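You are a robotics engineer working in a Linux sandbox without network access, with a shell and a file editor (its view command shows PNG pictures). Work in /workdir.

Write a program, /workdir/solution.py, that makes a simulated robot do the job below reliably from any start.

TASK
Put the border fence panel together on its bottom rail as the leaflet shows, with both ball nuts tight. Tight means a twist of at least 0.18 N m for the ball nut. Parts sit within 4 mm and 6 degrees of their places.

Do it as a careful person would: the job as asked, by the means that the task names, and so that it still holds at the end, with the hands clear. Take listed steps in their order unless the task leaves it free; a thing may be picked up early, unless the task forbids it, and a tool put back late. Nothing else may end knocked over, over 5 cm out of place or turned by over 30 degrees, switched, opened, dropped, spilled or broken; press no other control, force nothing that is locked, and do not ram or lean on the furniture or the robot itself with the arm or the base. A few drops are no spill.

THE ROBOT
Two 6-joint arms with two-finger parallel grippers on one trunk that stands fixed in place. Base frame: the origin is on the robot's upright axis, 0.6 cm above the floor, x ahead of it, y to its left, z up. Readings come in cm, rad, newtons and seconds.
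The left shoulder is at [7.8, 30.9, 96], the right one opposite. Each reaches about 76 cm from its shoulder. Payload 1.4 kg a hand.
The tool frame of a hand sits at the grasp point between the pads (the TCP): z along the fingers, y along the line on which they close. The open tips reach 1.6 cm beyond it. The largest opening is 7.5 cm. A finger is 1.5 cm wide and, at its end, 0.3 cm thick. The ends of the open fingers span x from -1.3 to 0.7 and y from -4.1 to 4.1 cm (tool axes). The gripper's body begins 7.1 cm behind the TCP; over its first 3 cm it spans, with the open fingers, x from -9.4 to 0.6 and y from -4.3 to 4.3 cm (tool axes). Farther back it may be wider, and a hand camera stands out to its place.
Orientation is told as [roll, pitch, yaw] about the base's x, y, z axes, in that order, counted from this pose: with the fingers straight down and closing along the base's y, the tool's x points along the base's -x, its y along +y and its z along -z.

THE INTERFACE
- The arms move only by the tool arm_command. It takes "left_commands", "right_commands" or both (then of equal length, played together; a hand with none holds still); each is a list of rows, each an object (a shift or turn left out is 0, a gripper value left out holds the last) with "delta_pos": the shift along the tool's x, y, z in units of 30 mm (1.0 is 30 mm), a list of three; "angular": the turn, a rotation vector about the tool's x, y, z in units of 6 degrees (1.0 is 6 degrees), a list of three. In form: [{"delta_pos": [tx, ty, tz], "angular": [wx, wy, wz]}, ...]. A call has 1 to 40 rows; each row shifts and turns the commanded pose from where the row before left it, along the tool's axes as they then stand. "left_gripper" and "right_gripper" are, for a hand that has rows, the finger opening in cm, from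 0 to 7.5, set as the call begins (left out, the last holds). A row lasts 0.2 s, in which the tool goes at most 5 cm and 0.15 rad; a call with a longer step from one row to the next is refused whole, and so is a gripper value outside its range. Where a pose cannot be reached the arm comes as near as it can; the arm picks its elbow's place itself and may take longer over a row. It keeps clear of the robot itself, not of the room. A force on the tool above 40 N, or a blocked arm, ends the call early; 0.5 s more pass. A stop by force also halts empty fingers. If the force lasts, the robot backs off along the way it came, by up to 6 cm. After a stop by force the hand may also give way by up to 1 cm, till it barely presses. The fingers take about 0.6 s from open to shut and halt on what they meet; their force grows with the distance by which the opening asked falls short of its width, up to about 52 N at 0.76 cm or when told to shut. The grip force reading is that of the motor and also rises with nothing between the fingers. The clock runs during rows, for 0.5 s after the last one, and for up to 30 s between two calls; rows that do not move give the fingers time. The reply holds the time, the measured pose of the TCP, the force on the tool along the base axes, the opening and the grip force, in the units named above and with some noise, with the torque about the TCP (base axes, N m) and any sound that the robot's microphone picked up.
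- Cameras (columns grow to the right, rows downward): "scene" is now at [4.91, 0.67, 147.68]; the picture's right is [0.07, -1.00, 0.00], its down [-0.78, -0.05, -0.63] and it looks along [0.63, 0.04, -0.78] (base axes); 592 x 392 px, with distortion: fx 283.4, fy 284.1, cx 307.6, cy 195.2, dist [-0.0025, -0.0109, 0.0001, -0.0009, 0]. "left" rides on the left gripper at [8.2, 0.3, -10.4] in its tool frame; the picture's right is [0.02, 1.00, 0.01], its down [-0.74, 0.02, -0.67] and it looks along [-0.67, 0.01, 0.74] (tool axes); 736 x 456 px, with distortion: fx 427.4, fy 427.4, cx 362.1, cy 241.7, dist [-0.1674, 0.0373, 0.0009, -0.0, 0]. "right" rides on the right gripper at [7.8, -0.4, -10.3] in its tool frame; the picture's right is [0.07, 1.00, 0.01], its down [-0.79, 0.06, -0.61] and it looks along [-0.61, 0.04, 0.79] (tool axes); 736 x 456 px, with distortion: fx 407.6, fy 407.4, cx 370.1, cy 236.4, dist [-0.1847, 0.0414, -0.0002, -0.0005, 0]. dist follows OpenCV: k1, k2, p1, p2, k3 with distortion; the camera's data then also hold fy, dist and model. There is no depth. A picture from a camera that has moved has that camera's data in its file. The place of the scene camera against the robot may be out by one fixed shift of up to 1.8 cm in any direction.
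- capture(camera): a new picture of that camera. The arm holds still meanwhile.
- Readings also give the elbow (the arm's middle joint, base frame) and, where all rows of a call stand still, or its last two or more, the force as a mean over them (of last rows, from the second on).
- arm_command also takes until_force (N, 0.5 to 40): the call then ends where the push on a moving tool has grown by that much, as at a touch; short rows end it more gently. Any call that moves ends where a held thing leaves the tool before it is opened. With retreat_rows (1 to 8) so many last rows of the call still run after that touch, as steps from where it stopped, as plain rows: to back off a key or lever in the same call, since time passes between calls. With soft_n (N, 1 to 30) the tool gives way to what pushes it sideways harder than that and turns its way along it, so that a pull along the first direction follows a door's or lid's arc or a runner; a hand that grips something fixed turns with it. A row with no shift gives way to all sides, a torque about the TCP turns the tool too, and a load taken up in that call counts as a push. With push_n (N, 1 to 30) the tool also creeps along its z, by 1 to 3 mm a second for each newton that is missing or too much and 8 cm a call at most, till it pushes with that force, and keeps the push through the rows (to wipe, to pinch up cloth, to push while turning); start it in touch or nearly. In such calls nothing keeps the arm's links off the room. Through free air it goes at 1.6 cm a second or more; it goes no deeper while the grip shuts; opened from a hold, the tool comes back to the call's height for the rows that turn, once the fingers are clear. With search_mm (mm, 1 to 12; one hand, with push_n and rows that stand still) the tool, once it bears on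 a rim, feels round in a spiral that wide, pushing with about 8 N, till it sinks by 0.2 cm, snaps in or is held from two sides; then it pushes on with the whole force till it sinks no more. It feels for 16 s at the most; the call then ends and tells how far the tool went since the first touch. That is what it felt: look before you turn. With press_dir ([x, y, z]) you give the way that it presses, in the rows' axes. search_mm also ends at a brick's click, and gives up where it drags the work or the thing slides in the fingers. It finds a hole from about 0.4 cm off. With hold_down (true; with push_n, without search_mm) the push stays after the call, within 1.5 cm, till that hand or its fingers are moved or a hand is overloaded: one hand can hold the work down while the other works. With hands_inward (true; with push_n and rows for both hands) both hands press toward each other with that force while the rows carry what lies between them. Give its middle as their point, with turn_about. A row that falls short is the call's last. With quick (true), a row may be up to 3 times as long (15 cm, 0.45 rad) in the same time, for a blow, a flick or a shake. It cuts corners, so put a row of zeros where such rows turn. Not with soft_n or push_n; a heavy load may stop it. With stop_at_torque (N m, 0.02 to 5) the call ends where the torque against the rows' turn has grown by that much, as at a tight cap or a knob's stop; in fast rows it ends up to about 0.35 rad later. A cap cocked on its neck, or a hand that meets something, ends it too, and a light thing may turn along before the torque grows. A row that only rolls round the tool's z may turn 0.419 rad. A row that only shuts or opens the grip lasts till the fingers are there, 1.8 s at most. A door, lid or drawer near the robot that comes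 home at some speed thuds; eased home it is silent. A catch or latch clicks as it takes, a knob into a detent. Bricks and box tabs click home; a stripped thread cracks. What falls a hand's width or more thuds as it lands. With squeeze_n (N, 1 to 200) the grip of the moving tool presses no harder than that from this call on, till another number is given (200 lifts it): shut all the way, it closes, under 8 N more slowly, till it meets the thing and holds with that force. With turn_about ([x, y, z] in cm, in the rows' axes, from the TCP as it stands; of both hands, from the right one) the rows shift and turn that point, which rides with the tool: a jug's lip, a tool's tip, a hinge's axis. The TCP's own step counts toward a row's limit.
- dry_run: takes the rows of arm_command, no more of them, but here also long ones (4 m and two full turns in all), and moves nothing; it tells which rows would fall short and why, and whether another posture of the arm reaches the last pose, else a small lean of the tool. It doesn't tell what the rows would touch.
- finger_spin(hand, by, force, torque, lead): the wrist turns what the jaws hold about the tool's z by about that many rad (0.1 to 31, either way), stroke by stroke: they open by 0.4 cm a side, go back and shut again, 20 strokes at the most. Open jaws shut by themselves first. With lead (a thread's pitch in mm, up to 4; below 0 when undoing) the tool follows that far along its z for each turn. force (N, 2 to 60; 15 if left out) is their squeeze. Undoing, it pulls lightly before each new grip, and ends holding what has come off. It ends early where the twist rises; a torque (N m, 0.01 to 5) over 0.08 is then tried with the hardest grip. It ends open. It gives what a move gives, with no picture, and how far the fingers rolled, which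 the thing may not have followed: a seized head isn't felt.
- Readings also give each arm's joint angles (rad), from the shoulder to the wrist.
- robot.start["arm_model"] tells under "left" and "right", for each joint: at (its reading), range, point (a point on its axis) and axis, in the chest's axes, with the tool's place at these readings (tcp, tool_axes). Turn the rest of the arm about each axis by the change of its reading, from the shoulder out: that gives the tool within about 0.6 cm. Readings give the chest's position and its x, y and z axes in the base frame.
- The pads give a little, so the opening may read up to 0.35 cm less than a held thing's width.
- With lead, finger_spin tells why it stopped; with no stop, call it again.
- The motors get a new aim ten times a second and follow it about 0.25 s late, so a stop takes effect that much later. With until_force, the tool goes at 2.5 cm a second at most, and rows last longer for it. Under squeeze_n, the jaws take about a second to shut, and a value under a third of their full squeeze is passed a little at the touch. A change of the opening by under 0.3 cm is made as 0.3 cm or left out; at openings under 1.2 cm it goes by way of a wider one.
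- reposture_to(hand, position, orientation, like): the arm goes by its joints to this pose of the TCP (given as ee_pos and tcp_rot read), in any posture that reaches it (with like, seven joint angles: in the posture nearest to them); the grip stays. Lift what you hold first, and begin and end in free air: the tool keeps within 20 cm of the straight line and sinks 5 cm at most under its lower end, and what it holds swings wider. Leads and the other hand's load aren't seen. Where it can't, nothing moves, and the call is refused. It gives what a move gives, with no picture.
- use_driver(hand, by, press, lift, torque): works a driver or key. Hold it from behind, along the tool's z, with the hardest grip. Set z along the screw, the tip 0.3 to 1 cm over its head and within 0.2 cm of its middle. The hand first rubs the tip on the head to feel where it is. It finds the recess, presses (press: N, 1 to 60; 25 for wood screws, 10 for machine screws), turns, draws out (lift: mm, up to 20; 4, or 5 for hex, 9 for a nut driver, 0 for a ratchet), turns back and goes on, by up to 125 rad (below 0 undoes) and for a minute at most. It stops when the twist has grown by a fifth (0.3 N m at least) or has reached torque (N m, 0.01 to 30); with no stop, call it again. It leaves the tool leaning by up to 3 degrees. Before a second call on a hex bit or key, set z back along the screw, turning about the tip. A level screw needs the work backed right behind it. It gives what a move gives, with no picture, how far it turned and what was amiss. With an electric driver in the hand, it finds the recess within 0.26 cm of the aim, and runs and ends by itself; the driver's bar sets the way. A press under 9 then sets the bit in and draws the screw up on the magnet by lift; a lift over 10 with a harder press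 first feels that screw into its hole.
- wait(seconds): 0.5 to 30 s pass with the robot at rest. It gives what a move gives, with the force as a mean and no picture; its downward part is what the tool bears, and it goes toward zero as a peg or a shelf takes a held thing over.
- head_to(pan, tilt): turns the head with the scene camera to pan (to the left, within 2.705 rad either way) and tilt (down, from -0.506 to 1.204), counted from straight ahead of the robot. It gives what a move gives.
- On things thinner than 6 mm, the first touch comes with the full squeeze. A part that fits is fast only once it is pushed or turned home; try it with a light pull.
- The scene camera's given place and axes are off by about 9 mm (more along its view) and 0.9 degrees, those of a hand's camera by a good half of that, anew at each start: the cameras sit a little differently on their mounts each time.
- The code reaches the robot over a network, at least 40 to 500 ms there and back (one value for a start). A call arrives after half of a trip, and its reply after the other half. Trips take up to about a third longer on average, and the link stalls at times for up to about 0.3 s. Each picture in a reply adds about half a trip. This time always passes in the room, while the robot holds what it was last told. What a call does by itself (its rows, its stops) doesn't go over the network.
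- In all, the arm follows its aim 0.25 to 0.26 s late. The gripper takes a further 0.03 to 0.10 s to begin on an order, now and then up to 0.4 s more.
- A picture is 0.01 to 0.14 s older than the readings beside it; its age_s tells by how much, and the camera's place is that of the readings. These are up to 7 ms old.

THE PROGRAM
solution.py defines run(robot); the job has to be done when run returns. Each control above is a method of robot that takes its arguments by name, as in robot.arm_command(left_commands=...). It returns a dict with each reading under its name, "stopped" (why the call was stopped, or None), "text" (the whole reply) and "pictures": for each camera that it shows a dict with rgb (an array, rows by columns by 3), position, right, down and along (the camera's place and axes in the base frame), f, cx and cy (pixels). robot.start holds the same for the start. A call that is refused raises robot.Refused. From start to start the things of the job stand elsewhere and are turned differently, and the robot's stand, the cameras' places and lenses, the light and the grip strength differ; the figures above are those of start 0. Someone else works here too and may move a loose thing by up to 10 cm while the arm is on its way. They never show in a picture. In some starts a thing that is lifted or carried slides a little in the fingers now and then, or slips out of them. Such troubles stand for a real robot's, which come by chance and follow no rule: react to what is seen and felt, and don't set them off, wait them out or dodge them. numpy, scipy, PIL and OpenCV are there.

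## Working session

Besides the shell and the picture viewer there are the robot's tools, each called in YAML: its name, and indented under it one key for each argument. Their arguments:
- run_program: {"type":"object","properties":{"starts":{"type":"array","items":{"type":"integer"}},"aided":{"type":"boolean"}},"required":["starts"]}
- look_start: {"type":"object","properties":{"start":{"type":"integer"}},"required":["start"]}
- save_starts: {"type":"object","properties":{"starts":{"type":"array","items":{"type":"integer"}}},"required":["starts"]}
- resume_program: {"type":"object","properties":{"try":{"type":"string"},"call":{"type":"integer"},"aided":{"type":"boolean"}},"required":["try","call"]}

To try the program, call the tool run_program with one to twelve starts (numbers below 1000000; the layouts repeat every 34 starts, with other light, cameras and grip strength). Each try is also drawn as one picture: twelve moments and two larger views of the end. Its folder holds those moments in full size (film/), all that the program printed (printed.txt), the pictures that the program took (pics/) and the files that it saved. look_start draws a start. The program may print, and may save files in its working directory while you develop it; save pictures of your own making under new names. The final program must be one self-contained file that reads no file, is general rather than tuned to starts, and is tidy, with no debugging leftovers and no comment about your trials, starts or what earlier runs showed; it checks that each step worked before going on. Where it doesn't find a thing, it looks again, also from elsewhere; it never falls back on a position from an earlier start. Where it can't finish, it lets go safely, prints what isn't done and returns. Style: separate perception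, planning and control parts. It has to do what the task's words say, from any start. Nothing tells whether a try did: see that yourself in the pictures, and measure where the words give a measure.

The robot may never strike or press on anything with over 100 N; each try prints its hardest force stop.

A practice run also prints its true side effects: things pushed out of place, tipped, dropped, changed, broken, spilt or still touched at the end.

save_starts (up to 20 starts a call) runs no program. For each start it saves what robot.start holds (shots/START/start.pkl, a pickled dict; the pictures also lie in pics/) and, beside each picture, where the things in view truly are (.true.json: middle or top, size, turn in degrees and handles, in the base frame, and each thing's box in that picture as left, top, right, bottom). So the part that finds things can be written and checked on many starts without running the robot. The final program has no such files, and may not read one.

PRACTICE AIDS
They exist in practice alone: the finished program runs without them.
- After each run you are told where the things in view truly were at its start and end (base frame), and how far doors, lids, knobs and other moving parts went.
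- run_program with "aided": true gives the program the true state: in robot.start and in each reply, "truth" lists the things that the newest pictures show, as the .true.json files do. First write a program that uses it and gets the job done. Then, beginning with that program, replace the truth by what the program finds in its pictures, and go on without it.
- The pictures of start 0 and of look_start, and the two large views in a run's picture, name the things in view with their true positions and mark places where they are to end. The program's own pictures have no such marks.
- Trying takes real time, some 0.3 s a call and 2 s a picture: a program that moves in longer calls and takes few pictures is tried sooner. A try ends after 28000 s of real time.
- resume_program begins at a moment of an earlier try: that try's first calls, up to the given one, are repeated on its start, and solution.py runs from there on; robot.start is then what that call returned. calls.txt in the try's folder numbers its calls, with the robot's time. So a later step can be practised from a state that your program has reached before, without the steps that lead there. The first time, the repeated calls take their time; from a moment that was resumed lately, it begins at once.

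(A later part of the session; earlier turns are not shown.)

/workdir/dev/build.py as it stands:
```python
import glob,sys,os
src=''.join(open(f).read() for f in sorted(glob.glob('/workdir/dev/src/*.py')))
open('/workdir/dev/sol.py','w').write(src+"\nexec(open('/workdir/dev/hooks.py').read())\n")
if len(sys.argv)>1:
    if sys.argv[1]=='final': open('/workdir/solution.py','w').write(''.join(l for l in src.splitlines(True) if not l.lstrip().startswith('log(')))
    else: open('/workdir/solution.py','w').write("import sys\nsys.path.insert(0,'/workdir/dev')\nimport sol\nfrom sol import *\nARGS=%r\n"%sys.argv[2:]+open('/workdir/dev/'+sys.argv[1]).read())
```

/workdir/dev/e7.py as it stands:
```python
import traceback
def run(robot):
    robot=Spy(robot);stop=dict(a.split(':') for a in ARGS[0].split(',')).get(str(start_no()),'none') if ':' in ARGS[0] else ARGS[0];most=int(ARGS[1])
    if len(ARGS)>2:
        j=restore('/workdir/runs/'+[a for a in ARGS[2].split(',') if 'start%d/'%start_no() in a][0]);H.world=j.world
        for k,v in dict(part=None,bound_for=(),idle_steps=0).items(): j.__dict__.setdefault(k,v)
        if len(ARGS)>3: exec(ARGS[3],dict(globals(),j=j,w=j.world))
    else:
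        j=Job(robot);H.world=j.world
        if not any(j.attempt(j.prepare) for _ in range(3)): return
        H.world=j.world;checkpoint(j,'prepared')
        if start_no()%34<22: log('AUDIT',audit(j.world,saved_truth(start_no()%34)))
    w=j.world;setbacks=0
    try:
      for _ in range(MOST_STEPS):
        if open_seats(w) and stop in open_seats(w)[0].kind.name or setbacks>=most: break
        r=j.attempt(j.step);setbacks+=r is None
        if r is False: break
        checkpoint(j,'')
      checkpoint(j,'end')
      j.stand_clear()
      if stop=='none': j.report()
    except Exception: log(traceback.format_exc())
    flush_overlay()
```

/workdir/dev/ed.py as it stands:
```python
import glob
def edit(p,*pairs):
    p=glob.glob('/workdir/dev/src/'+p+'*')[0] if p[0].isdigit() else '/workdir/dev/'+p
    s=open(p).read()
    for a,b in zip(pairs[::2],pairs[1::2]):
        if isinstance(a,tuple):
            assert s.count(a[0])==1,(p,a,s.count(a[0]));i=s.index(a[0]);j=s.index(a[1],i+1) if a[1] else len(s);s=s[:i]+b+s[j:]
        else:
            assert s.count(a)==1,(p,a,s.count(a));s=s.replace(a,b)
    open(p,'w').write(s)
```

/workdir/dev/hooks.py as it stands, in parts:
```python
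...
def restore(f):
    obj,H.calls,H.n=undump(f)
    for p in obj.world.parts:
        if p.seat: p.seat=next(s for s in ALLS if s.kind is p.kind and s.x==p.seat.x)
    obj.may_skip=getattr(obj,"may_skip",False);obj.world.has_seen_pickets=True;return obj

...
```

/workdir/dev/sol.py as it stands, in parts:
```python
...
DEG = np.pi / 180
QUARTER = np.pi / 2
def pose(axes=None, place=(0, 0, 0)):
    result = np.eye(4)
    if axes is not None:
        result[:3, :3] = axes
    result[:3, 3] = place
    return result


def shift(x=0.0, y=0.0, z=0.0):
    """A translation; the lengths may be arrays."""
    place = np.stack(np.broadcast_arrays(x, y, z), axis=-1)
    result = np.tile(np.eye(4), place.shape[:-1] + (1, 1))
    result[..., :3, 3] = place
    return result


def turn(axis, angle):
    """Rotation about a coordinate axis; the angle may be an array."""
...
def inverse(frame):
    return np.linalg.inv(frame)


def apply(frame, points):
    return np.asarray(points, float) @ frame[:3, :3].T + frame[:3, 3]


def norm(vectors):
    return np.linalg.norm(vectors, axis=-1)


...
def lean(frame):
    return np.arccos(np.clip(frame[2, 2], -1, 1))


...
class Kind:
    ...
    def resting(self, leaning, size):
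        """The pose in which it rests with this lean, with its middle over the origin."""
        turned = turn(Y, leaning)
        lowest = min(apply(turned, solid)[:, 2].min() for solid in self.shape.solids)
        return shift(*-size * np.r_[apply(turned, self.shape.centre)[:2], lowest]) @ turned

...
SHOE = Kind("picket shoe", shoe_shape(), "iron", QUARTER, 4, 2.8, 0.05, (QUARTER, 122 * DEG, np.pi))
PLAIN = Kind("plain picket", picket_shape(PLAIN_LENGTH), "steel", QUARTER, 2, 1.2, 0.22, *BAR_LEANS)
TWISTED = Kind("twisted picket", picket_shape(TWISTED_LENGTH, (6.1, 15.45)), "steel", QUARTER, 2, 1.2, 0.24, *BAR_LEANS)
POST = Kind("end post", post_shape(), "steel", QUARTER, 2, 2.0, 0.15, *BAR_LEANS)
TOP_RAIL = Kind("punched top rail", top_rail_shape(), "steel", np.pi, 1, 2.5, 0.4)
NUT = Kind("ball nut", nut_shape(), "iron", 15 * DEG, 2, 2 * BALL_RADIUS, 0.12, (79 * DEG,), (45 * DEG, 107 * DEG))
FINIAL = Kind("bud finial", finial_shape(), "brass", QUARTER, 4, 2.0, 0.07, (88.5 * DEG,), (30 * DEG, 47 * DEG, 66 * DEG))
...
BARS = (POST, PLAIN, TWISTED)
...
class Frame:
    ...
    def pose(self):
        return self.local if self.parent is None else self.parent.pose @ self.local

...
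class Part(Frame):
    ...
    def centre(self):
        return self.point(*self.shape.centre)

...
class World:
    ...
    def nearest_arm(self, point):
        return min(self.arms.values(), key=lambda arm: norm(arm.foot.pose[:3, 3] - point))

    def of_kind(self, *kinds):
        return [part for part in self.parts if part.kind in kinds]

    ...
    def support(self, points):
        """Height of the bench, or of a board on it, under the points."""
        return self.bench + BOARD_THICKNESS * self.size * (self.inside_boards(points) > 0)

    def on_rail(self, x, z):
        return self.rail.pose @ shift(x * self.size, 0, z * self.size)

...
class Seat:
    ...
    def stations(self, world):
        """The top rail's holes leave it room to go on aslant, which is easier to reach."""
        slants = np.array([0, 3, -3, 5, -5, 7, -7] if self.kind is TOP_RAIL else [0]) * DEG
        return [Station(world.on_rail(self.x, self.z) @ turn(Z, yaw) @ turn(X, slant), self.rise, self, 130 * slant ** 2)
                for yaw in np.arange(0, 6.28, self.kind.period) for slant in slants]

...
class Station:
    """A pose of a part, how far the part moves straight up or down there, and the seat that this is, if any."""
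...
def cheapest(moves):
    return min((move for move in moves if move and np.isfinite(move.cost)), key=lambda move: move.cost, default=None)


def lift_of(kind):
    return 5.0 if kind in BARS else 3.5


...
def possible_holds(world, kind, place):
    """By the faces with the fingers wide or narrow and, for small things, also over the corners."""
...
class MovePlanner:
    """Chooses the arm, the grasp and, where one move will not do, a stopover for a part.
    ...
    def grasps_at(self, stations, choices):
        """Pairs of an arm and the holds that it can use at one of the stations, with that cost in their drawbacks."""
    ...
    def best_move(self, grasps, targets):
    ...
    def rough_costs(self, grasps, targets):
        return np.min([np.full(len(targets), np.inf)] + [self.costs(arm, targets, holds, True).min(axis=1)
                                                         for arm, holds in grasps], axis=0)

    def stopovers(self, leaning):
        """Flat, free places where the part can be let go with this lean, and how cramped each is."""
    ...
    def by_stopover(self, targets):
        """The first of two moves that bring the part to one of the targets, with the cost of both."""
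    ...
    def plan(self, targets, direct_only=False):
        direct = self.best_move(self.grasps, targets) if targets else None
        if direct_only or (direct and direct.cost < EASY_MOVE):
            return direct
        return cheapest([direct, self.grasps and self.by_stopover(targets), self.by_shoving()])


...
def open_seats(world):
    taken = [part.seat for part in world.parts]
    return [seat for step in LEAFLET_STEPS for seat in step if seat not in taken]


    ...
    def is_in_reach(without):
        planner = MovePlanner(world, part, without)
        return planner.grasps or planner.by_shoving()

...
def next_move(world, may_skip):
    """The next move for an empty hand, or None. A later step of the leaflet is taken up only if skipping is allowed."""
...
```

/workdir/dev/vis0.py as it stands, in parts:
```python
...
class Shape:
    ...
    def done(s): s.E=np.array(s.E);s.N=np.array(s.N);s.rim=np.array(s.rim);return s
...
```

```bash
cd /workdir/dev; cat > r2.py <<'E'
from sol import *
old=MovePlanner.leanings
MovePlanner.leanings=lambda s: [QUARTER] if s.kind in (PLAIN,TWISTED) else old(s)
for rep in range(3):
  j=restore('/workdir/runs/067_start249/ck_184.pkl' if rep else '/workdir/runs/063_start249/ck_158.pkl');w=j.world
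  bs=sorted(w.of_kind(PLAIN,TWISTED),key=lambda b:-b.centre[1])[:3]
  for b in bs:
    t=time.time();st=[e for s in open_seats(w) if s.kind is b.kind for e in s.stations(w)]
    pl=MovePlanner(w,b);flat=shift(*b.centre[:2],w.support(b.centre))@b.kind.resting(QUARTER,w.size)
    ch=[possible_holds(w,b.kind,flat@turn(Z,k*QUARTER))[1] for k in range(4)]
    pl.grasps=pl.grasps_at([Station(b.pose,5)],ch);print('grasps',[(a.name,len(h.poses),round(h.drawbacks[0],1)) for a,h in pl.grasps])
    m=pl.by_stopover(st);print(b.kind.name,m and (m.arm.name,m.cost,apply(m.target.pose,b.shape.centre),m.target.pose[:3,2],m.hold[:3,3],np.arccos(-m.hold[2,2])/DEG),'%.0fs'%(time.time()-t))
    if m: b.local=inverse(b.parent.pose)@m.target.pose
  for b in bs:
    st=[e for s in open_seats(w) if s.kind is b.kind for e in s.stations(w)]
    m=MovePlanner(w,b).plan(st);print('   then',m and (m.arm.name,m.cost,m.target.seat and m.target.seat.x,m.hold[:3,3]))
E
python3 r2.py
```

```text
grasps [('left', 64, np.float64(0.7)), ('left', 17, np.float64(0.8))]
plain picket ('left', np.float64(1.9932729332127166), array([47.5 , 59.37, 73.73]), array([-0.81,  0.59,  0.  ]), array([-0.  , -1.29, 16.02]), np.float64(64.00000000002795)) 1s
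grasps [('left', 23, np.float64(0.7))]
twisted picket None 0s
grasps [('left', 23, np.float64(0.7)), ('left', 36, np.float64(0.9))]
twisted picket ('left', np.float64(2.8362663335597786), array([41.66, 53.59, 73.93]), array([-0.5 ,  0.86,  0.  ]), array([ 1.1 , -0.  , 16.22]), np.float64(64.00000000002795)) 0s
   then ('left', np.float64(0.1734214630838288), -8.4, array([ 0.  , -1.31, 13.56]))
   then ('left', np.float64(0.021730191461614135), -2.8, array([ 0.  , -0.26, 16.04]))
   then ('left', np.float64(0.21461306183058662), -2.8, array([ 1.1 , -0.  , 16.22]))
grasps [('left', 64, np.float64(0.7)), ('left', 31, np.float64(0.7))]
plain picket ('left', np.float64(1.8654784455039577), array([49.28, 55.45, 73.73]), array([ 0.45, -0.89,  0.  ]), array([-0.  , -1.32, 10.15]), np.float64(76.00000000001428)) 1s
grasps [('left', 27, np.float64(0.6))]
twisted picket None 0s
grasps [('left', 23, np.float64(0.7)), ('left', 52, np.float64(0.9))]
twisted picket ('left', np.float64(2.7925283392594187), array([39.12, 29.33, 74.77]), array([ 0.17, -0.99,  0.  ]), array([ 1.06, -0.  , 16.32]), np.float64(58.00000000003582)) 0s
   then ('left', np.float64(0.17929851465193625), -8.4, array([-0.  , -1.32, 10.15]))
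   then ('left', np.float64(0.02118953962809439), -2.8, array([ 0.  , -0.26, 16.04]))
   then ('left', np.float64(0.213315586934742), -2.8, array([ 1.06, -0.  , 16.32]))
grasps [('left', 64, np.float64(0.7)), ('left', 31, np.float64(0.7))]
plain picket ('left', np.float64(1.8605198464450008), array([43.59, 47.83, 73.73]), array([ 0.96, -0.28,  0.  ]), array([-0.  , -1.32, 10.15]), np.float64(76.00000000001428)) 1s
grasps [('left', 27, np.float64(0.6))]
twisted picket None 0s
grasps [('left', 23, np.float64(0.7)), ('left', 52, np.float64(0.9))]
twisted picket ('left', np.float64(3.1611233238690124), array([40.07, 29.68, 74.77]), array([0.11, 0.99, 0.  ]), array([ 1.06, -0.  , 16.32]), np.float64(58.00000000003582)) 0s
   then ('left', np.float64(0.17681921512245843), -8.4, array([-0.  , -1.32, 10.15]))
   then ('left', np.float64(0.02118953962809439), -2.8, array([ 0.  , -0.26, 16.04]))
   then ('left', np.float64(0.20579534857433157), -2.8, array([ 1.06,  0.  , 16.32]))
```

```bash
cd /workdir/dev; grep -n "(PLAIN, TWISTED)" src/*.py | cut -c1-150; python3 - <<'E'
from ed import edit
edit('53','''        bars = [bar for bar in loose if bar.kind in BARS and norm((bar.centre - part.centre)[:2]) < 35]
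        if part.kind is SHOE and is_in_reach(bars):
            for bar in sorted(bars, key=lambda bar: bar.kind is POST):
                if is_in_reach([other for other in bars if other is not bar]):
                    bars.remove(bar)
            return cheapest(MovePlanner(world, bar).plan([]) for bar in bars)
''','''        lane = np.linspace(world.nearest_arm(part.centre).foot.pose[:2, 3], part.centre[:2], 80)
        bars = [bar for bar in loose if bar.kind in BARS and lean(bar.pose) < 0.5 and norm(bar.centre - part.centre) < 36]
        bars.sort(key=lambda bar: norm(lane - bar.centre[:2]).min())
        if part.kind is SHOE and is_in_reach(bars):
            for bar in bars[::-1]:
                if is_in_reach([other for other in bars if other is not bar]):
                    bars.remove(bar)
            return cheapest(MovePlanner(world, bar).plan([]) for bar in bars[:2])
''')
edit('52','''def jostled(kind, holds, times=40):''','''def laying_holds(world, kind, place):
    """Holds with the very fingertips, in which a bar that stands here can be laid on any of its sides."""
    flat = shift(*place[:2, 3], world.support(place[:3, 3])) @ kind.resting(QUARTER, world.size)
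    return [possible_holds(world, kind, flat @ turn(Z, side * QUARTER))[1] for side in range(4)]


def jostled(kind, holds, times=40):''',
'''        is_propped = self.kind in (NUT, FINIAL) and''','''        if self.kind in (PLAIN, TWISTED):
            return lying + [0]
        is_propped = self.kind in (NUT, FINIAL) and''',
'''        """The first of two moves that bring the part to one of the targets, with the cost of both."""
        moves, kind, size = [], self.kind, self.world.size
''','''        """The first of two moves that bring the part to one of the targets, with the cost of both.
        A picket that stands free may topple, so it is laid flat if that can be done."""
        moves, kind, size, is_picket = [], self.kind, self.world.size, self.kind in (PLAIN, TWISTED)
        if is_picket and not self.part.is_held and lean(self.part.pose) < 0.5:
            here = Station(self.part.pose, lift_of(kind))
            self.grasps += self.grasps_at([here], laying_holds(self.world, kind, here.pose))
''',
'''                    second, tipping = self.best_move(onward, [rests[index]]), abs(leaning - lean(rests[0].pose))
''','''                    second = self.best_move(onward, [rests[index]])
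                    tipping = 14 if is_picket and not leaning else abs(leaning - lean(rests[0].pose))
''')
E
python3 build.py e7.py "post" 8 063_start249/ck_158.pkl
cat > r3.py <<'E'
from sol import *
j=restore('/workdir/runs/063_start249/ck_158.pkl');w=j.world
for k in range(16):
    if open_seats(w)[0].kind is TOP_RAIL: break
    t=time.time();m=next_move(w,True)
    if not m: print('none');continue
    p=m.part;p.setbacks+=.25*(not m.target.seat)
    print('DRAG '*m.is_shove,p.kind.name,m.arm.name,'%.1f'%m.cost,p.centre[:2].astype(int),m.target.seat.x if m.target.seat else (apply(m.target.pose,p.shape.centre).astype(int),round(lean(m.target.pose),1)),m.hold[:3,3],'%.0fs'%(time.time()-t),flush=True)
    p.seat=m.target.seat;p.local=inverse(p.parent.pose)@(w.on_rail(p.seat.x,p.seat.z) if p.seat else m.target.pose)
E
python3 r3.py > ../tmp/r3a.txt & python3 r3.py > ../tmp/r3b.txt; wait; cat ../tmp/r3a.txt; echo; cat ../tmp/r3b.txt
```

```text
src/30_belief.py:88:            self.world.has_seen_pickets |= not self.world.missing(PLAIN, TWISTED)
src/30_belief.py:109:        keepers = {SHOE: (PLAIN, TWISTED), TOP_RAIL: (NUT,), **dict.fromkeys(BARS, (TOP_RAIL,))}.get(self.kind, ())
src/40_finder.py:8:LOOK_ALIKES = ((POST,), (PLAIN, TWISTED), (TOP_RAIL,), (FINIAL,), (SHOE, NUT))
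src/53_order.py:116:        if part.kind in (PLAIN, TWISTED) and lean(part.pose) > 1:
src/55_views.py:39:              TOP_RAIL: [tops(TWISTED), tops(PLAIN), tops(POST)], NUT: [tops(POST)], FINIAL: [tops(PLAIN, TWISTED)]}
src/55_views.py:138:        self.weights[self.is_tall] *= self.world.missing(PLAIN, TWISTED) > 0
src/55_views.py:139:        for picket in self.world.of_kind(PLAIN, TWISTED):
src/70_skills.py:241:            if attempt and part.kind in (PLAIN, TWISTED) and norm((middle() - mates[0].there)[:2]) > 1.5:
 end post left 1.0 [48 33] (array([37, 63, 82]), np.float64(0.0)) [-0.   -0.19 12.53] 99s
 plain picket left 9.6 [54 36] (array([44, 45, 73]), np.float64(1.6)) [-1.09  0.   14.05] 80s
 twisted picket left 15.4 [57 32] (array([39, 35, 84]), np.float64(0.0)) [ 0.   -0.19 16.09] 78s
 end post left 1.3 [48 25] (array([51, 59, 82]), np.float64(0.0)) [-0.19 -0.   12.53] 21s
DRAG  picket shoe left 23.1 [77 32] (array([71, 38, 74]), np.float64(0.0)) [0.49 2.8  2.48] 11s
 picket shoe left 3.2 [71 38] 8.4 [ 0.47 -0.81  1.65] 2s
 plain picket left 0.1 [57 21] -8.4 [ 0.   -0.22 15.78] 2s
 plain picket left 0.5 [44 46] 8.4 [ 1.3  -0.   10.01] 3s
 twisted picket left 0.0 [54 27] -2.8 [ 0.26  0.   16.04] 1s
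 twisted picket left 0.3 [39 35] 2.8 [-0.32  0.   15.98] 1s
 end post left 0.0 [37 63] -14.0 [ 0.   -0.32 12.42] 1s
 end post left 0.6 [51 59] 14.0 [-0.38 -0.   12.31] 1s

 end post left 1.0 [48 33] (array([43, 56, 82]), np.float64(0.0)) [-0.   -0.19 12.53] 95s
 plain picket left 10.6 [54 36] (array([46, 46, 73]), np.float64(1.6)) [-1.09  0.   10.77] 78s
 twisted picket left 15.6 [57 32] (array([39, 32, 84]), np.float64(0.0)) [ 0.   -0.19 16.09] 79s
 twisted picket left 15.9 [54 27] (array([54, 61, 83]), np.float64(0.0)) [ 0.22  0.   16.06] 71s
DRAG  picket shoe left 15.6 [77 32] (array([71, 38, 74]), np.float64(0.0)) [0.88 1.93 2.05] 15s
 picket shoe left 3.4 [71 38] 8.4 [ 0.47 -0.81  1.65] 3s
 plain picket left 0.0 [57 21] -8.4 [ 0.   -0.22 13.44] 3s
 plain picket left 0.7 [47 47] 8.4 [ 1.3   0.   13.02] 3s
 twisted picket left 0.1 [39 31] -2.8 [ 0.   -0.29 16.01] 1s
 twisted picket left 1.2 [53 61] 2.8 [ 0.29  0.   19.2 ] 1s
 end post left 0.0 [48 25] -14.0 [-0.   -0.22 12.51] 2s
 end post left 0.5 [43 55] 14.0 [ 0.   -0.38 12.31] 1s
```

```bash
cd /workdir/dev; python3 - <<'E'
from ed import edit
edit('52','''        count, margin = (1000, 1.0) if kind is TOP_RAIL else (400 if kind is SHOE and leaning > 1 else 150, 2.5)
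''','''        is_long = kind is TOP_RAIL or kind in (PLAIN, TWISTED) and leaning > 1
        count, margin = (1000, 1.0) if is_long else (400 if kind is SHOE and leaning > 1 else 150, 2.5)
''')
E
python3 build.py e7.py "post" 8 063_start249/ck_158.pkl
python3 r3.py > ../tmp/r3a.txt & python3 r3.py > ../tmp/r3b.txt; wait; cat ../tmp/r3a.txt; echo; cat ../tmp/r3b.txt
```

```text
 end post left 1.0 [48 33] (array([47, 54, 82]), np.float64(0.0)) [-0.   -0.19 12.53] 99s
 twisted picket left 10.0 [54 27] (array([35, 53, 73]), np.float64(1.6)) [ 1.1  -0.   16.22] 84s
 plain picket left 9.8 [54 36] (array([37, 29, 74]), np.float64(1.6)) [-0.   -1.32 13.43] 80s
 twisted picket left 15.9 [57 32] (array([43, 38, 84]), np.float64(0.0)) [ 0.   -0.19 16.09] 70s
DRAG  picket shoe left 15.0 [77 32] (array([69, 36, 74]), np.float64(0.0)) [0.49 2.07 2.17] 17s
 picket shoe left 2.8 [69 36] (array([38,  7, 74]), np.float64(0.0)) [ 0.24 -0.91  1.65] 1s
 picket shoe right 0.1 [37  7] 8.4 [ 0.49 -0.    1.87] 1s
 plain picket left 0.0 [57 21] -8.4 [ 0.   -0.22 13.44] 2s
 plain picket left 0.3 [36 29] 8.4 [-0.   -1.25 13.8 ] 2s
 twisted picket left 0.1 [43 38] -2.8 [-0.   -0.26 16.04] 2s
 twisted picket left 0.3 [34 53] 2.8 [ 1.13 -0.   16.  ] 1s
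 end post left 0.0 [48 25] -14.0 [-0.   -0.22 12.51] 2s
 end post left 0.5 [47 53] 14.0 [-0.   -0.36 10.01] 1s

 end post left 1.0 [48 33] (array([42, 47, 82]), np.float64(0.0)) [-0.   -0.19 12.53] 101s
 plain picket left 9.6 [54 36] (array([47, 59, 73]), np.float64(1.6)) [-0.   -1.32 13.43] 90s
 twisted picket left 15.4 [57 32] (array([39, 33, 84]), np.float64(0.0)) [ 0.   -0.19 16.09] 83s
 end post left 1.3 [48 25] (array([36, 61, 82]), np.float64(0.0)) [ 0.11 -0.   12.56] 25s
 twisted picket right 10.9 [54 27] (array([ 39, -56,  73]), np.float64(1.6)) [ 1.11 -0.   15.66] 59s
DRAG  picket shoe left 15.7 [77 32] (array([71, 38, 74]), np.float64(0.0)) [0.99 1.79 2.18] 17s
 picket shoe left 3.1 [71 38] 8.4 [ 0.47 -0.81  1.65] 5s
 plain picket left 0.0 [57 21] -8.4 [ 0.   -0.22 13.44] 5s
 plain picket left 0.7 [47 59] 8.4 [-0.   -1.25 17.73] 5s
 twisted picket left 0.2 [39 33] -2.8 [ 0.   -0.29 16.01] 1s
 twisted picket right 0.4 [ 38 -56] 2.8 [-0.98 -0.   18.04] 1s
 end post left 0.1 [36 61] -14.0 [ 0.26 -0.   12.48] 1s
 end post left 0.5 [42 47] 14.0 [ 0.   -0.36 10.01] 1s
```

```bash
cd /workdir/dev; cat > r4.py <<'E'
from sol import *
j=restore('/workdir/runs/067_start249/ck_184.pkl');w=j.world
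b=[p for p in w.of_kind(TWISTED) if p.centre[1]>30][0]
for without in ([],[p for p in w.of_kind(*BARS) if p is not b]):
    pl=MovePlanner(w,b,without);g=pl.grasps_at([Station(b.pose,5)],laying_holds(w,b.kind,b.pose))
    for a,h in g: print(a.name,[(int(np.arccos(-p[2,2])/DEG),*p[:3,3].round(1).tolist()) for p in h.poses])
    st,cr=pl.stopovers(QUARTER);r=pl.rough_costs(g,st);print(len(st),np.isfinite(r).sum(),np.sort(r)[:10])
    c=np.array([apply(s.pose,b.shape.centre) for s in st]);print(np.histogram(c[:,1],np.arange(-90,91,10))[0])
E
python3 r4.py
```

```text
left [(82, -0.0, -0.4, 15.8), (76, -0.0, -0.4, 15.8), (70, -0.0, -0.4, 15.9), (64, -0.0, -0.4, 15.9), (58, -0.0, -0.3, 15.9), (52, -0.0, -0.3, 16.0), (82, -0.0, -0.4, 17.4), (76, -0.0, -0.4, 17.4), (46, -0.0, -0.3, 16.0), (70, -0.0, -0.4, 17.5), (40, -0.0, -0.3, 16.0), (64, -0.0, -0.4, 17.5), (58, -0.0, -0.3, 17.5), (88, -0.0, -0.4, 18.9), (52, -0.0, -0.3, 17.6), (82, -0.0, -0.4, 19.0), (76, -0.0, -0.4, 19.0), (46, -0.0, -0.3, 17.6), (70, -0.0, -0.4, 19.1), (40, -0.0, -0.3, 17.6), (64, -0.0, -0.4, 19.1), (58, -0.0, -0.3, 19.1), (52, -0.0, -0.3, 19.2), (46, -0.0, -0.3, 19.2), (40, -0.0, -0.3, 19.2), (88, -0.0, -0.4, 17.3), (88, -0.0, -0.4, 15.7)]
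1000 93 [0.64 0.64 0.64 0.64 0.64 0.64 0.64 0.64 0.64 0.64]
[  0   0   2  77  61   4   2   0   0   0   0  28  19 138 652  17   0   0]
left [(82, -0.0, -0.4, 15.8), (76, -0.0, -0.4, 15.8), (70, -0.0, -0.4, 15.9), (64, -0.0, -0.4, 15.9), (58, -0.0, -0.3, 15.9), (52, -0.0, -0.3, 16.0), (82, -0.0, -0.4, 17.4), (76, -0.0, -0.4, 17.4), (46, -0.0, -0.3, 16.0), (70, -0.0, -0.4, 17.5), (40, -0.0, -0.3, 16.0), (64, -0.0, -0.4, 17.5), (58, -0.0, -0.3, 17.5), (88, -0.0, -0.4, 18.9), (52, -0.0, -0.3, 17.6), (82, -0.0, -0.4, 19.0), (76, -0.0, -0.4, 19.0), (46, -0.0, -0.3, 17.6), (70, -0.0, -0.4, 19.1), (40, -0.0, -0.3, 17.6), (64, -0.0, -0.4, 19.1), (58, -0.0, -0.3, 19.1), (52, -0.0, -0.3, 19.2), (46, -0.0, -0.3, 19.2), (40, -0.0, -0.3, 19.2), (88, -0.0, -0.4, 17.3), (88, -0.0, -0.4, 15.7)]
1000 90 [0.64 0.64 0.64 0.64 0.64 0.64 0.64 0.64 0.64 0.64]
[  0   0   0  85  60   2   0   0   0   0   0  33  14 165 622  19   0   0]
```

```bash
cd /workdir/dev; grep -n "def support" -A4 src/30_belief.py; python3 - <<'E'
from ed import edit
edit('52','''def laying_holds(world, kind, place):
    """Holds with the very fingertips, in which a bar that stands here can be laid on any of its sides."""
    flat = shift(*place[:2, 3], world.support(place[:3, 3])) @ kind.resting(QUARTER, world.size)
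''','''def laying_holds(world, kind):
    """Holds with the very fingertips, in which a bar can be laid on one of its sides."""
    flat = shift(z=world.bench) @ kind.resting(QUARTER, world.size)
''','''            here = Station(self.part.pose, lift_of(kind))
            self.grasps += self.grasps_at([here], laying_holds(self.world, kind, here.pose))
''','''            self.grasps += self.grasps_at([Station(self.part.pose, lift_of(kind))], laying_holds(self.world, kind))
''')
E
python3 build.py e7.py "post" 8 063_start249/ck_158.pkl
python3 r3.py > ../tmp/r3a.txt & python3 r3.py > ../tmp/r3b.txt; wait; cat ../tmp/r3a.txt; echo; cat ../tmp/r3b.txt
```

```text
385:    def support(self, points):
386-        """Height of the bench, or of a board on it, under the points."""
387-        return self.bench + BOARD_THICKNESS * self.size * (self.inside_boards(points) > 0)
388-
389-    def on_rail(self, x, z):
 end post left 1.0 [48 33] (array([45, 60, 82]), np.float64(0.0)) [-0.   -0.19 12.53] 103s
 plain picket left 9.6 [54 36] (array([44, 44, 73]), np.float64(1.6)) [-1.09  0.   14.05] 92s
 twisted picket left 9.8 [57 32] (array([34, 55, 73]), np.float64(1.6)) [-0.   -1.11 15.89] 80s
DRAG  picket shoe left 23.6 [77 32] (array([71, 38, 74]), np.float64(0.0)) [0.63 2.05 1.99] 15s
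 picket shoe left 3.2 [71 38] 8.4 [ 0.47 -0.81  1.65] 5s
 plain picket left 0.1 [57 21] -8.4 [ 0.   -0.22 15.78] 5s
 plain picket left 0.7 [45 45] 8.4 [ 1.3  -0.   13.16] 5s
 twisted picket left 0.0 [54 27] -2.8 [ 0.26  0.   16.04] 2s
 twisted picket left 0.4 [34 54] 2.8 [-0.   -1.1  16.22] 1s
 end post left 0.0 [48 25] -14.0 [-0.   -0.22 12.51] 1s
 end post left 0.5 [45 60] 14.0 [ 0.   -0.36 10.01] 1s

 end post left 1.0 [48 33] (array([42, 61, 82]), np.float64(0.0)) [-0.   -0.19 12.53] 108s
 twisted picket left 10.0 [57 32] (array([33, 53, 73]), np.float64(1.6)) [-0.   -1.11 15.89] 90s
 plain picket left 9.6 [54 36] (array([48, 43, 73]), np.float64(1.6)) [-1.09  0.   14.05] 84s
 plain picket left 0.1 [57 21] -8.4 [ 0.   -0.22 15.78] 76s
 end post left 1.0 [48 25] (array([39, 34, 83]), np.float64(0.0)) [-0.   -0.22 12.51] 19s
DRAG  picket shoe left 18.8 [77 32] (array([69, 29, 74]), np.float64(0.0)) [-2.51 -0.3   1.94] 12s
 picket shoe left 4.2 [69 29] 8.4 [ 0.36 -0.63  1.79] 4s
 plain picket left 2.0 [48 44] 8.4 [ 1.3  -0.   13.02] 4s
 twisted picket left 0.0 [54 27] -2.8 [ 0.26  0.   16.04] 1s
 twisted picket left 0.4 [34 53] 2.8 [-0.   -1.11 15.89] 1s
 end post left 0.0 [42 60] -14.0 [-0.   -0.22 12.51] 1s
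 end post left 1.0 [39 34] 14.0 [-0.   -0.36 14.04] 1s
```

```bash
cd /workdir/dev; python3 - <<'E'
from ed import edit
edit('53','''            for bar in bars[::-1]:
''','''            for bar in reversed(bars[1:]):
''')
E
python3 build.py e7.py "post" 8 063_start249/ck_158.pkl
```

```text
(no output)
```

resume_program:
  try: "063_start249"
  call: 158
  aided: true

```text
start 249: the program ran to its end; ended at 886 s after 269 calls; force stops 0; side effects: none; picture: runs/068_start249/film.png
truly, at the start (base frame, cm): bottom rail middle [53.3, -0.5, 74.8], turned -88.0 degrees; picket shoe middle [52.3, 20.7, 74.8], turned -146.0 degrees; plain picket middle [54.1, 36.8, 83.1], turned 115.0 degrees; bud finial middle [54.5, -49.3, 76.8], turned 9.0 degrees; picket shoe middle [39.4, 25.4, 74.8], turned 52.0 degrees; twisted picket middle [56.9, 32.8, 84.0], turned -174.0 degrees; bud finial middle [31.3, -32.9, 75.9], turned 24.0 degrees; picket shoe middle [46.8, 39.9, 74.8], turned 39.0 degrees; twisted picket middle [54.7, 27.2, 84.0], turned 110.0 degrees; bud finial middle [47.9, -38.1, 76.8], turned 55.0 degrees; picket shoe middle [77.7, 32.4, 73.9], turned -47.0 degrees; plain picket middle [57.4, 21.9, 83.1], turned -93.0 degrees; bud finial middle [56.7, -20.9, 75.9], turned 119.0 degrees; end post middle [48.0, 33.4, 82.4], turned 93.0 degrees; end post middle [48.3, 25.9, 82.4], turned -178.0 degrees; punched top rail middle [50.6, -28.2, 75.5], turned 177.0 degrees
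truly, at the end (base frame, cm): bottom rail middle [53.3, -0.5, 74.8], turned -88.0 degrees; picket shoe middle [53.4, -3.2, 77.3], turned -177.0 degrees; plain picket middle [53.5, -8.4, 83.4], turned 92.0 degrees; bud finial middle [54.5, -49.3, 76.8], turned 9.0 degrees; picket shoe middle [53.1, 7.3, 77.3], turned 92.0 degrees; twisted picket middle [53.4, -3.2, 84.3], turned -177.0 degrees; bud finial middle [31.3, -32.9, 75.9], turned 24.0 degrees; picket shoe middle [53.2, 2.1, 77.3], turned 92.0 degrees; twisted picket middle [53.3, 2.1, 84.3], turned 92.0 degrees; bud finial middle [47.9, -38.1, 76.8], turned 55.0 degrees; picket shoe middle [53.5, -8.4, 77.3], turned 2.0 degrees; plain picket middle [53.1, 7.4, 83.4], turned -88.0 degrees; bud finial middle [56.7, -20.9, 75.9], turned 119.0 degrees; end post middle [39.6, 38.0, 82.4], turned -82.0 degrees; end post middle [48.3, 25.9, 82.4], turned -178.0 degrees; punched top rail middle [50.6, -28.2, 75.5], turned 177.0 degrees
```

```bash
cd /workdir/dev; grep -E "MOVE|SETBACK|PUT|!!|Trace|Error" ../runs/068_start249/log.txt | cut -c1-170
```

```text
[159 0] MOVE twisted picket left [57.22 32.73 84.12] cost 9.5 hold [-0.   -1.12 16.11] tilt 70 open 2.0 [38.28 42.19 73.93]
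[172 413] MOVE twisted picket left [57.12 32.76 91.59] cost 8.9 hold [-0.01 -1.12 16.1 ] tilt 71 open 2.3 [39.98 43.38 73.92]
[182 429] PUT twisted picket None true [-57.64 -15.49   0.75] yaw 15 tilt 90 | believed [-57.58 -15.63   0.8 ] yaw 15.7 lean 89.6
[183 429] MOVE end post left [48.24 33.42 82.54] cost 1.0 hold [-0.11  0.   12.56] tilt 16 open 3.5 [40.   38.   74.01]
[194 476] MOVE end post left [48.22 33.39 89.86] cost 1.0 hold [-0.08  0.   12.36] tilt 16 open 3.0 [40. 38. 74.]
[204 492] PUT end post None true [-41.55 -13.17   9.92] yaw 6 tilt 0 | believed [-41.49 -13.54   9.98] yaw 6.5 lean 0.4
[205 492] MOVE plain picket left [54.42 36.76 83.16] cost 9.6 hold [-0.   -1.32 13.43] tilt 76 open 2.0 [57.44 44.52 73.72]
[216 539] MOVE plain picket left [54.32 36.84 90.51] cost 9.0 hold [-0.   -1.31 13.37] tilt 76 open 2.2 [56.04 43.14 73.71]
[229 557] PUT plain picket None true [-53.85  -1.64   0.64] yaw 39 tilt 90 | believed [-54.11  -2.05   0.22] yaw 39.5 lean 89.5
[230 557] MOVE SHOVE picket shoe left [77.92 32.24 74.01] cost 18.5 hold [0.74 2.71 2.53] tilt 61 open 1.3 [71.32 38.37 73.22]
[243 591] MOVE picket shoe left [70.65 38.51 74.01] cost 2.9 hold [ 0.47 -0.81  1.65] tilt 46 open 4.4 8.4
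[254 609] MOVE picket shoe left [71.07 38.51 77.25] cost 0.1 hold [ 0.06 -1.31  1.57] tilt 45 open 3.7 8.4
[271 633] PUT picket shoe (8.4, np.float64(0.26)) true [ 8.54 -0.08  4.48] yaw 0 tilt 0 | believed [ 8.42 -0.07  4.46] yaw 0.5 lean 0.6
[272 633] MOVE plain picket left [57.6  21.88 83.21] cost 0.1 hold [ 0.   -0.22 15.79] tilt 34 open 2.7 -8.4
[287 656] MOVE plain picket left [57.72 22.21 90.6 ] cost 0.0 hold [-0.01 -0.28 15.98] tilt 33 open 2.3 -8.4
[305 681] PUT plain picket (-8.4, np.float64(0.85)) true [-8.43  0.08 10.99] yaw 0 tilt 0 | believed [-8.44 -0.01 10.68] yaw -0.1 lean 0.6
[306 681] MOVE plain picket left [50.28 50.07 73.41] cost 0.4 hold [-0.   -1.59 10.42] tilt 64 open 2.7 8.4
[321 707] MOVE plain picket left [50.54 50.12 80.77] cost 0.3 hold [-0.03 -1.45 10.5 ] tilt 67 open 2.3 8.4
[344 746] PUT plain picket (8.4, np.float64(0.25)) true [ 8.43 -0.08 10.99] yaw 0 tilt 0 | believed [ 8.41  0.11 10.89] yaw 0.2 lean 0.2
[345 746] MOVE twisted picket left [54.91 27.18 84.08] cost 0.0 hold [ 0.26 -0.   16.04] tilt 40 open 2.7 -2.8
[360 771] MOVE twisted picket left [54.6  27.05 91.24] cost 0.0 hold [ 0.3  -0.   15.98] tilt 41 open 2.3 -2.8
[387 810] PUT twisted picket (-2.8, np.float64(0.18)) true [-2.77  0.1  11.95] yaw 0 tilt 0 | believed [-2.79  0.09 11.89] yaw 0.2 lean 0.8
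[388 810] MOVE twisted picket left [37.3  53.07 73.8 ] cost 1.7 hold [ 0.   -1.22 17.37] tilt 88 open 2.0 2.8
[403 835] MOVE twisted picket left [37.55 53.01 81.14] cost 0.4 hold [ 0.   -1.04 17.29] tilt 88 open 2.3 2.8
[425 874] PUT twisted picket (2.8, np.float64(0.19)) true [ 2.88  0.01 11.95] yaw 1 tilt 0 | believed [ 2.79 -0.01 11.89] yaw -0.3 lean 0.2
```

```bash
cd /workdir/dev; python3 build.py e7.py "top rail" 14
```

```text
(no output)
```

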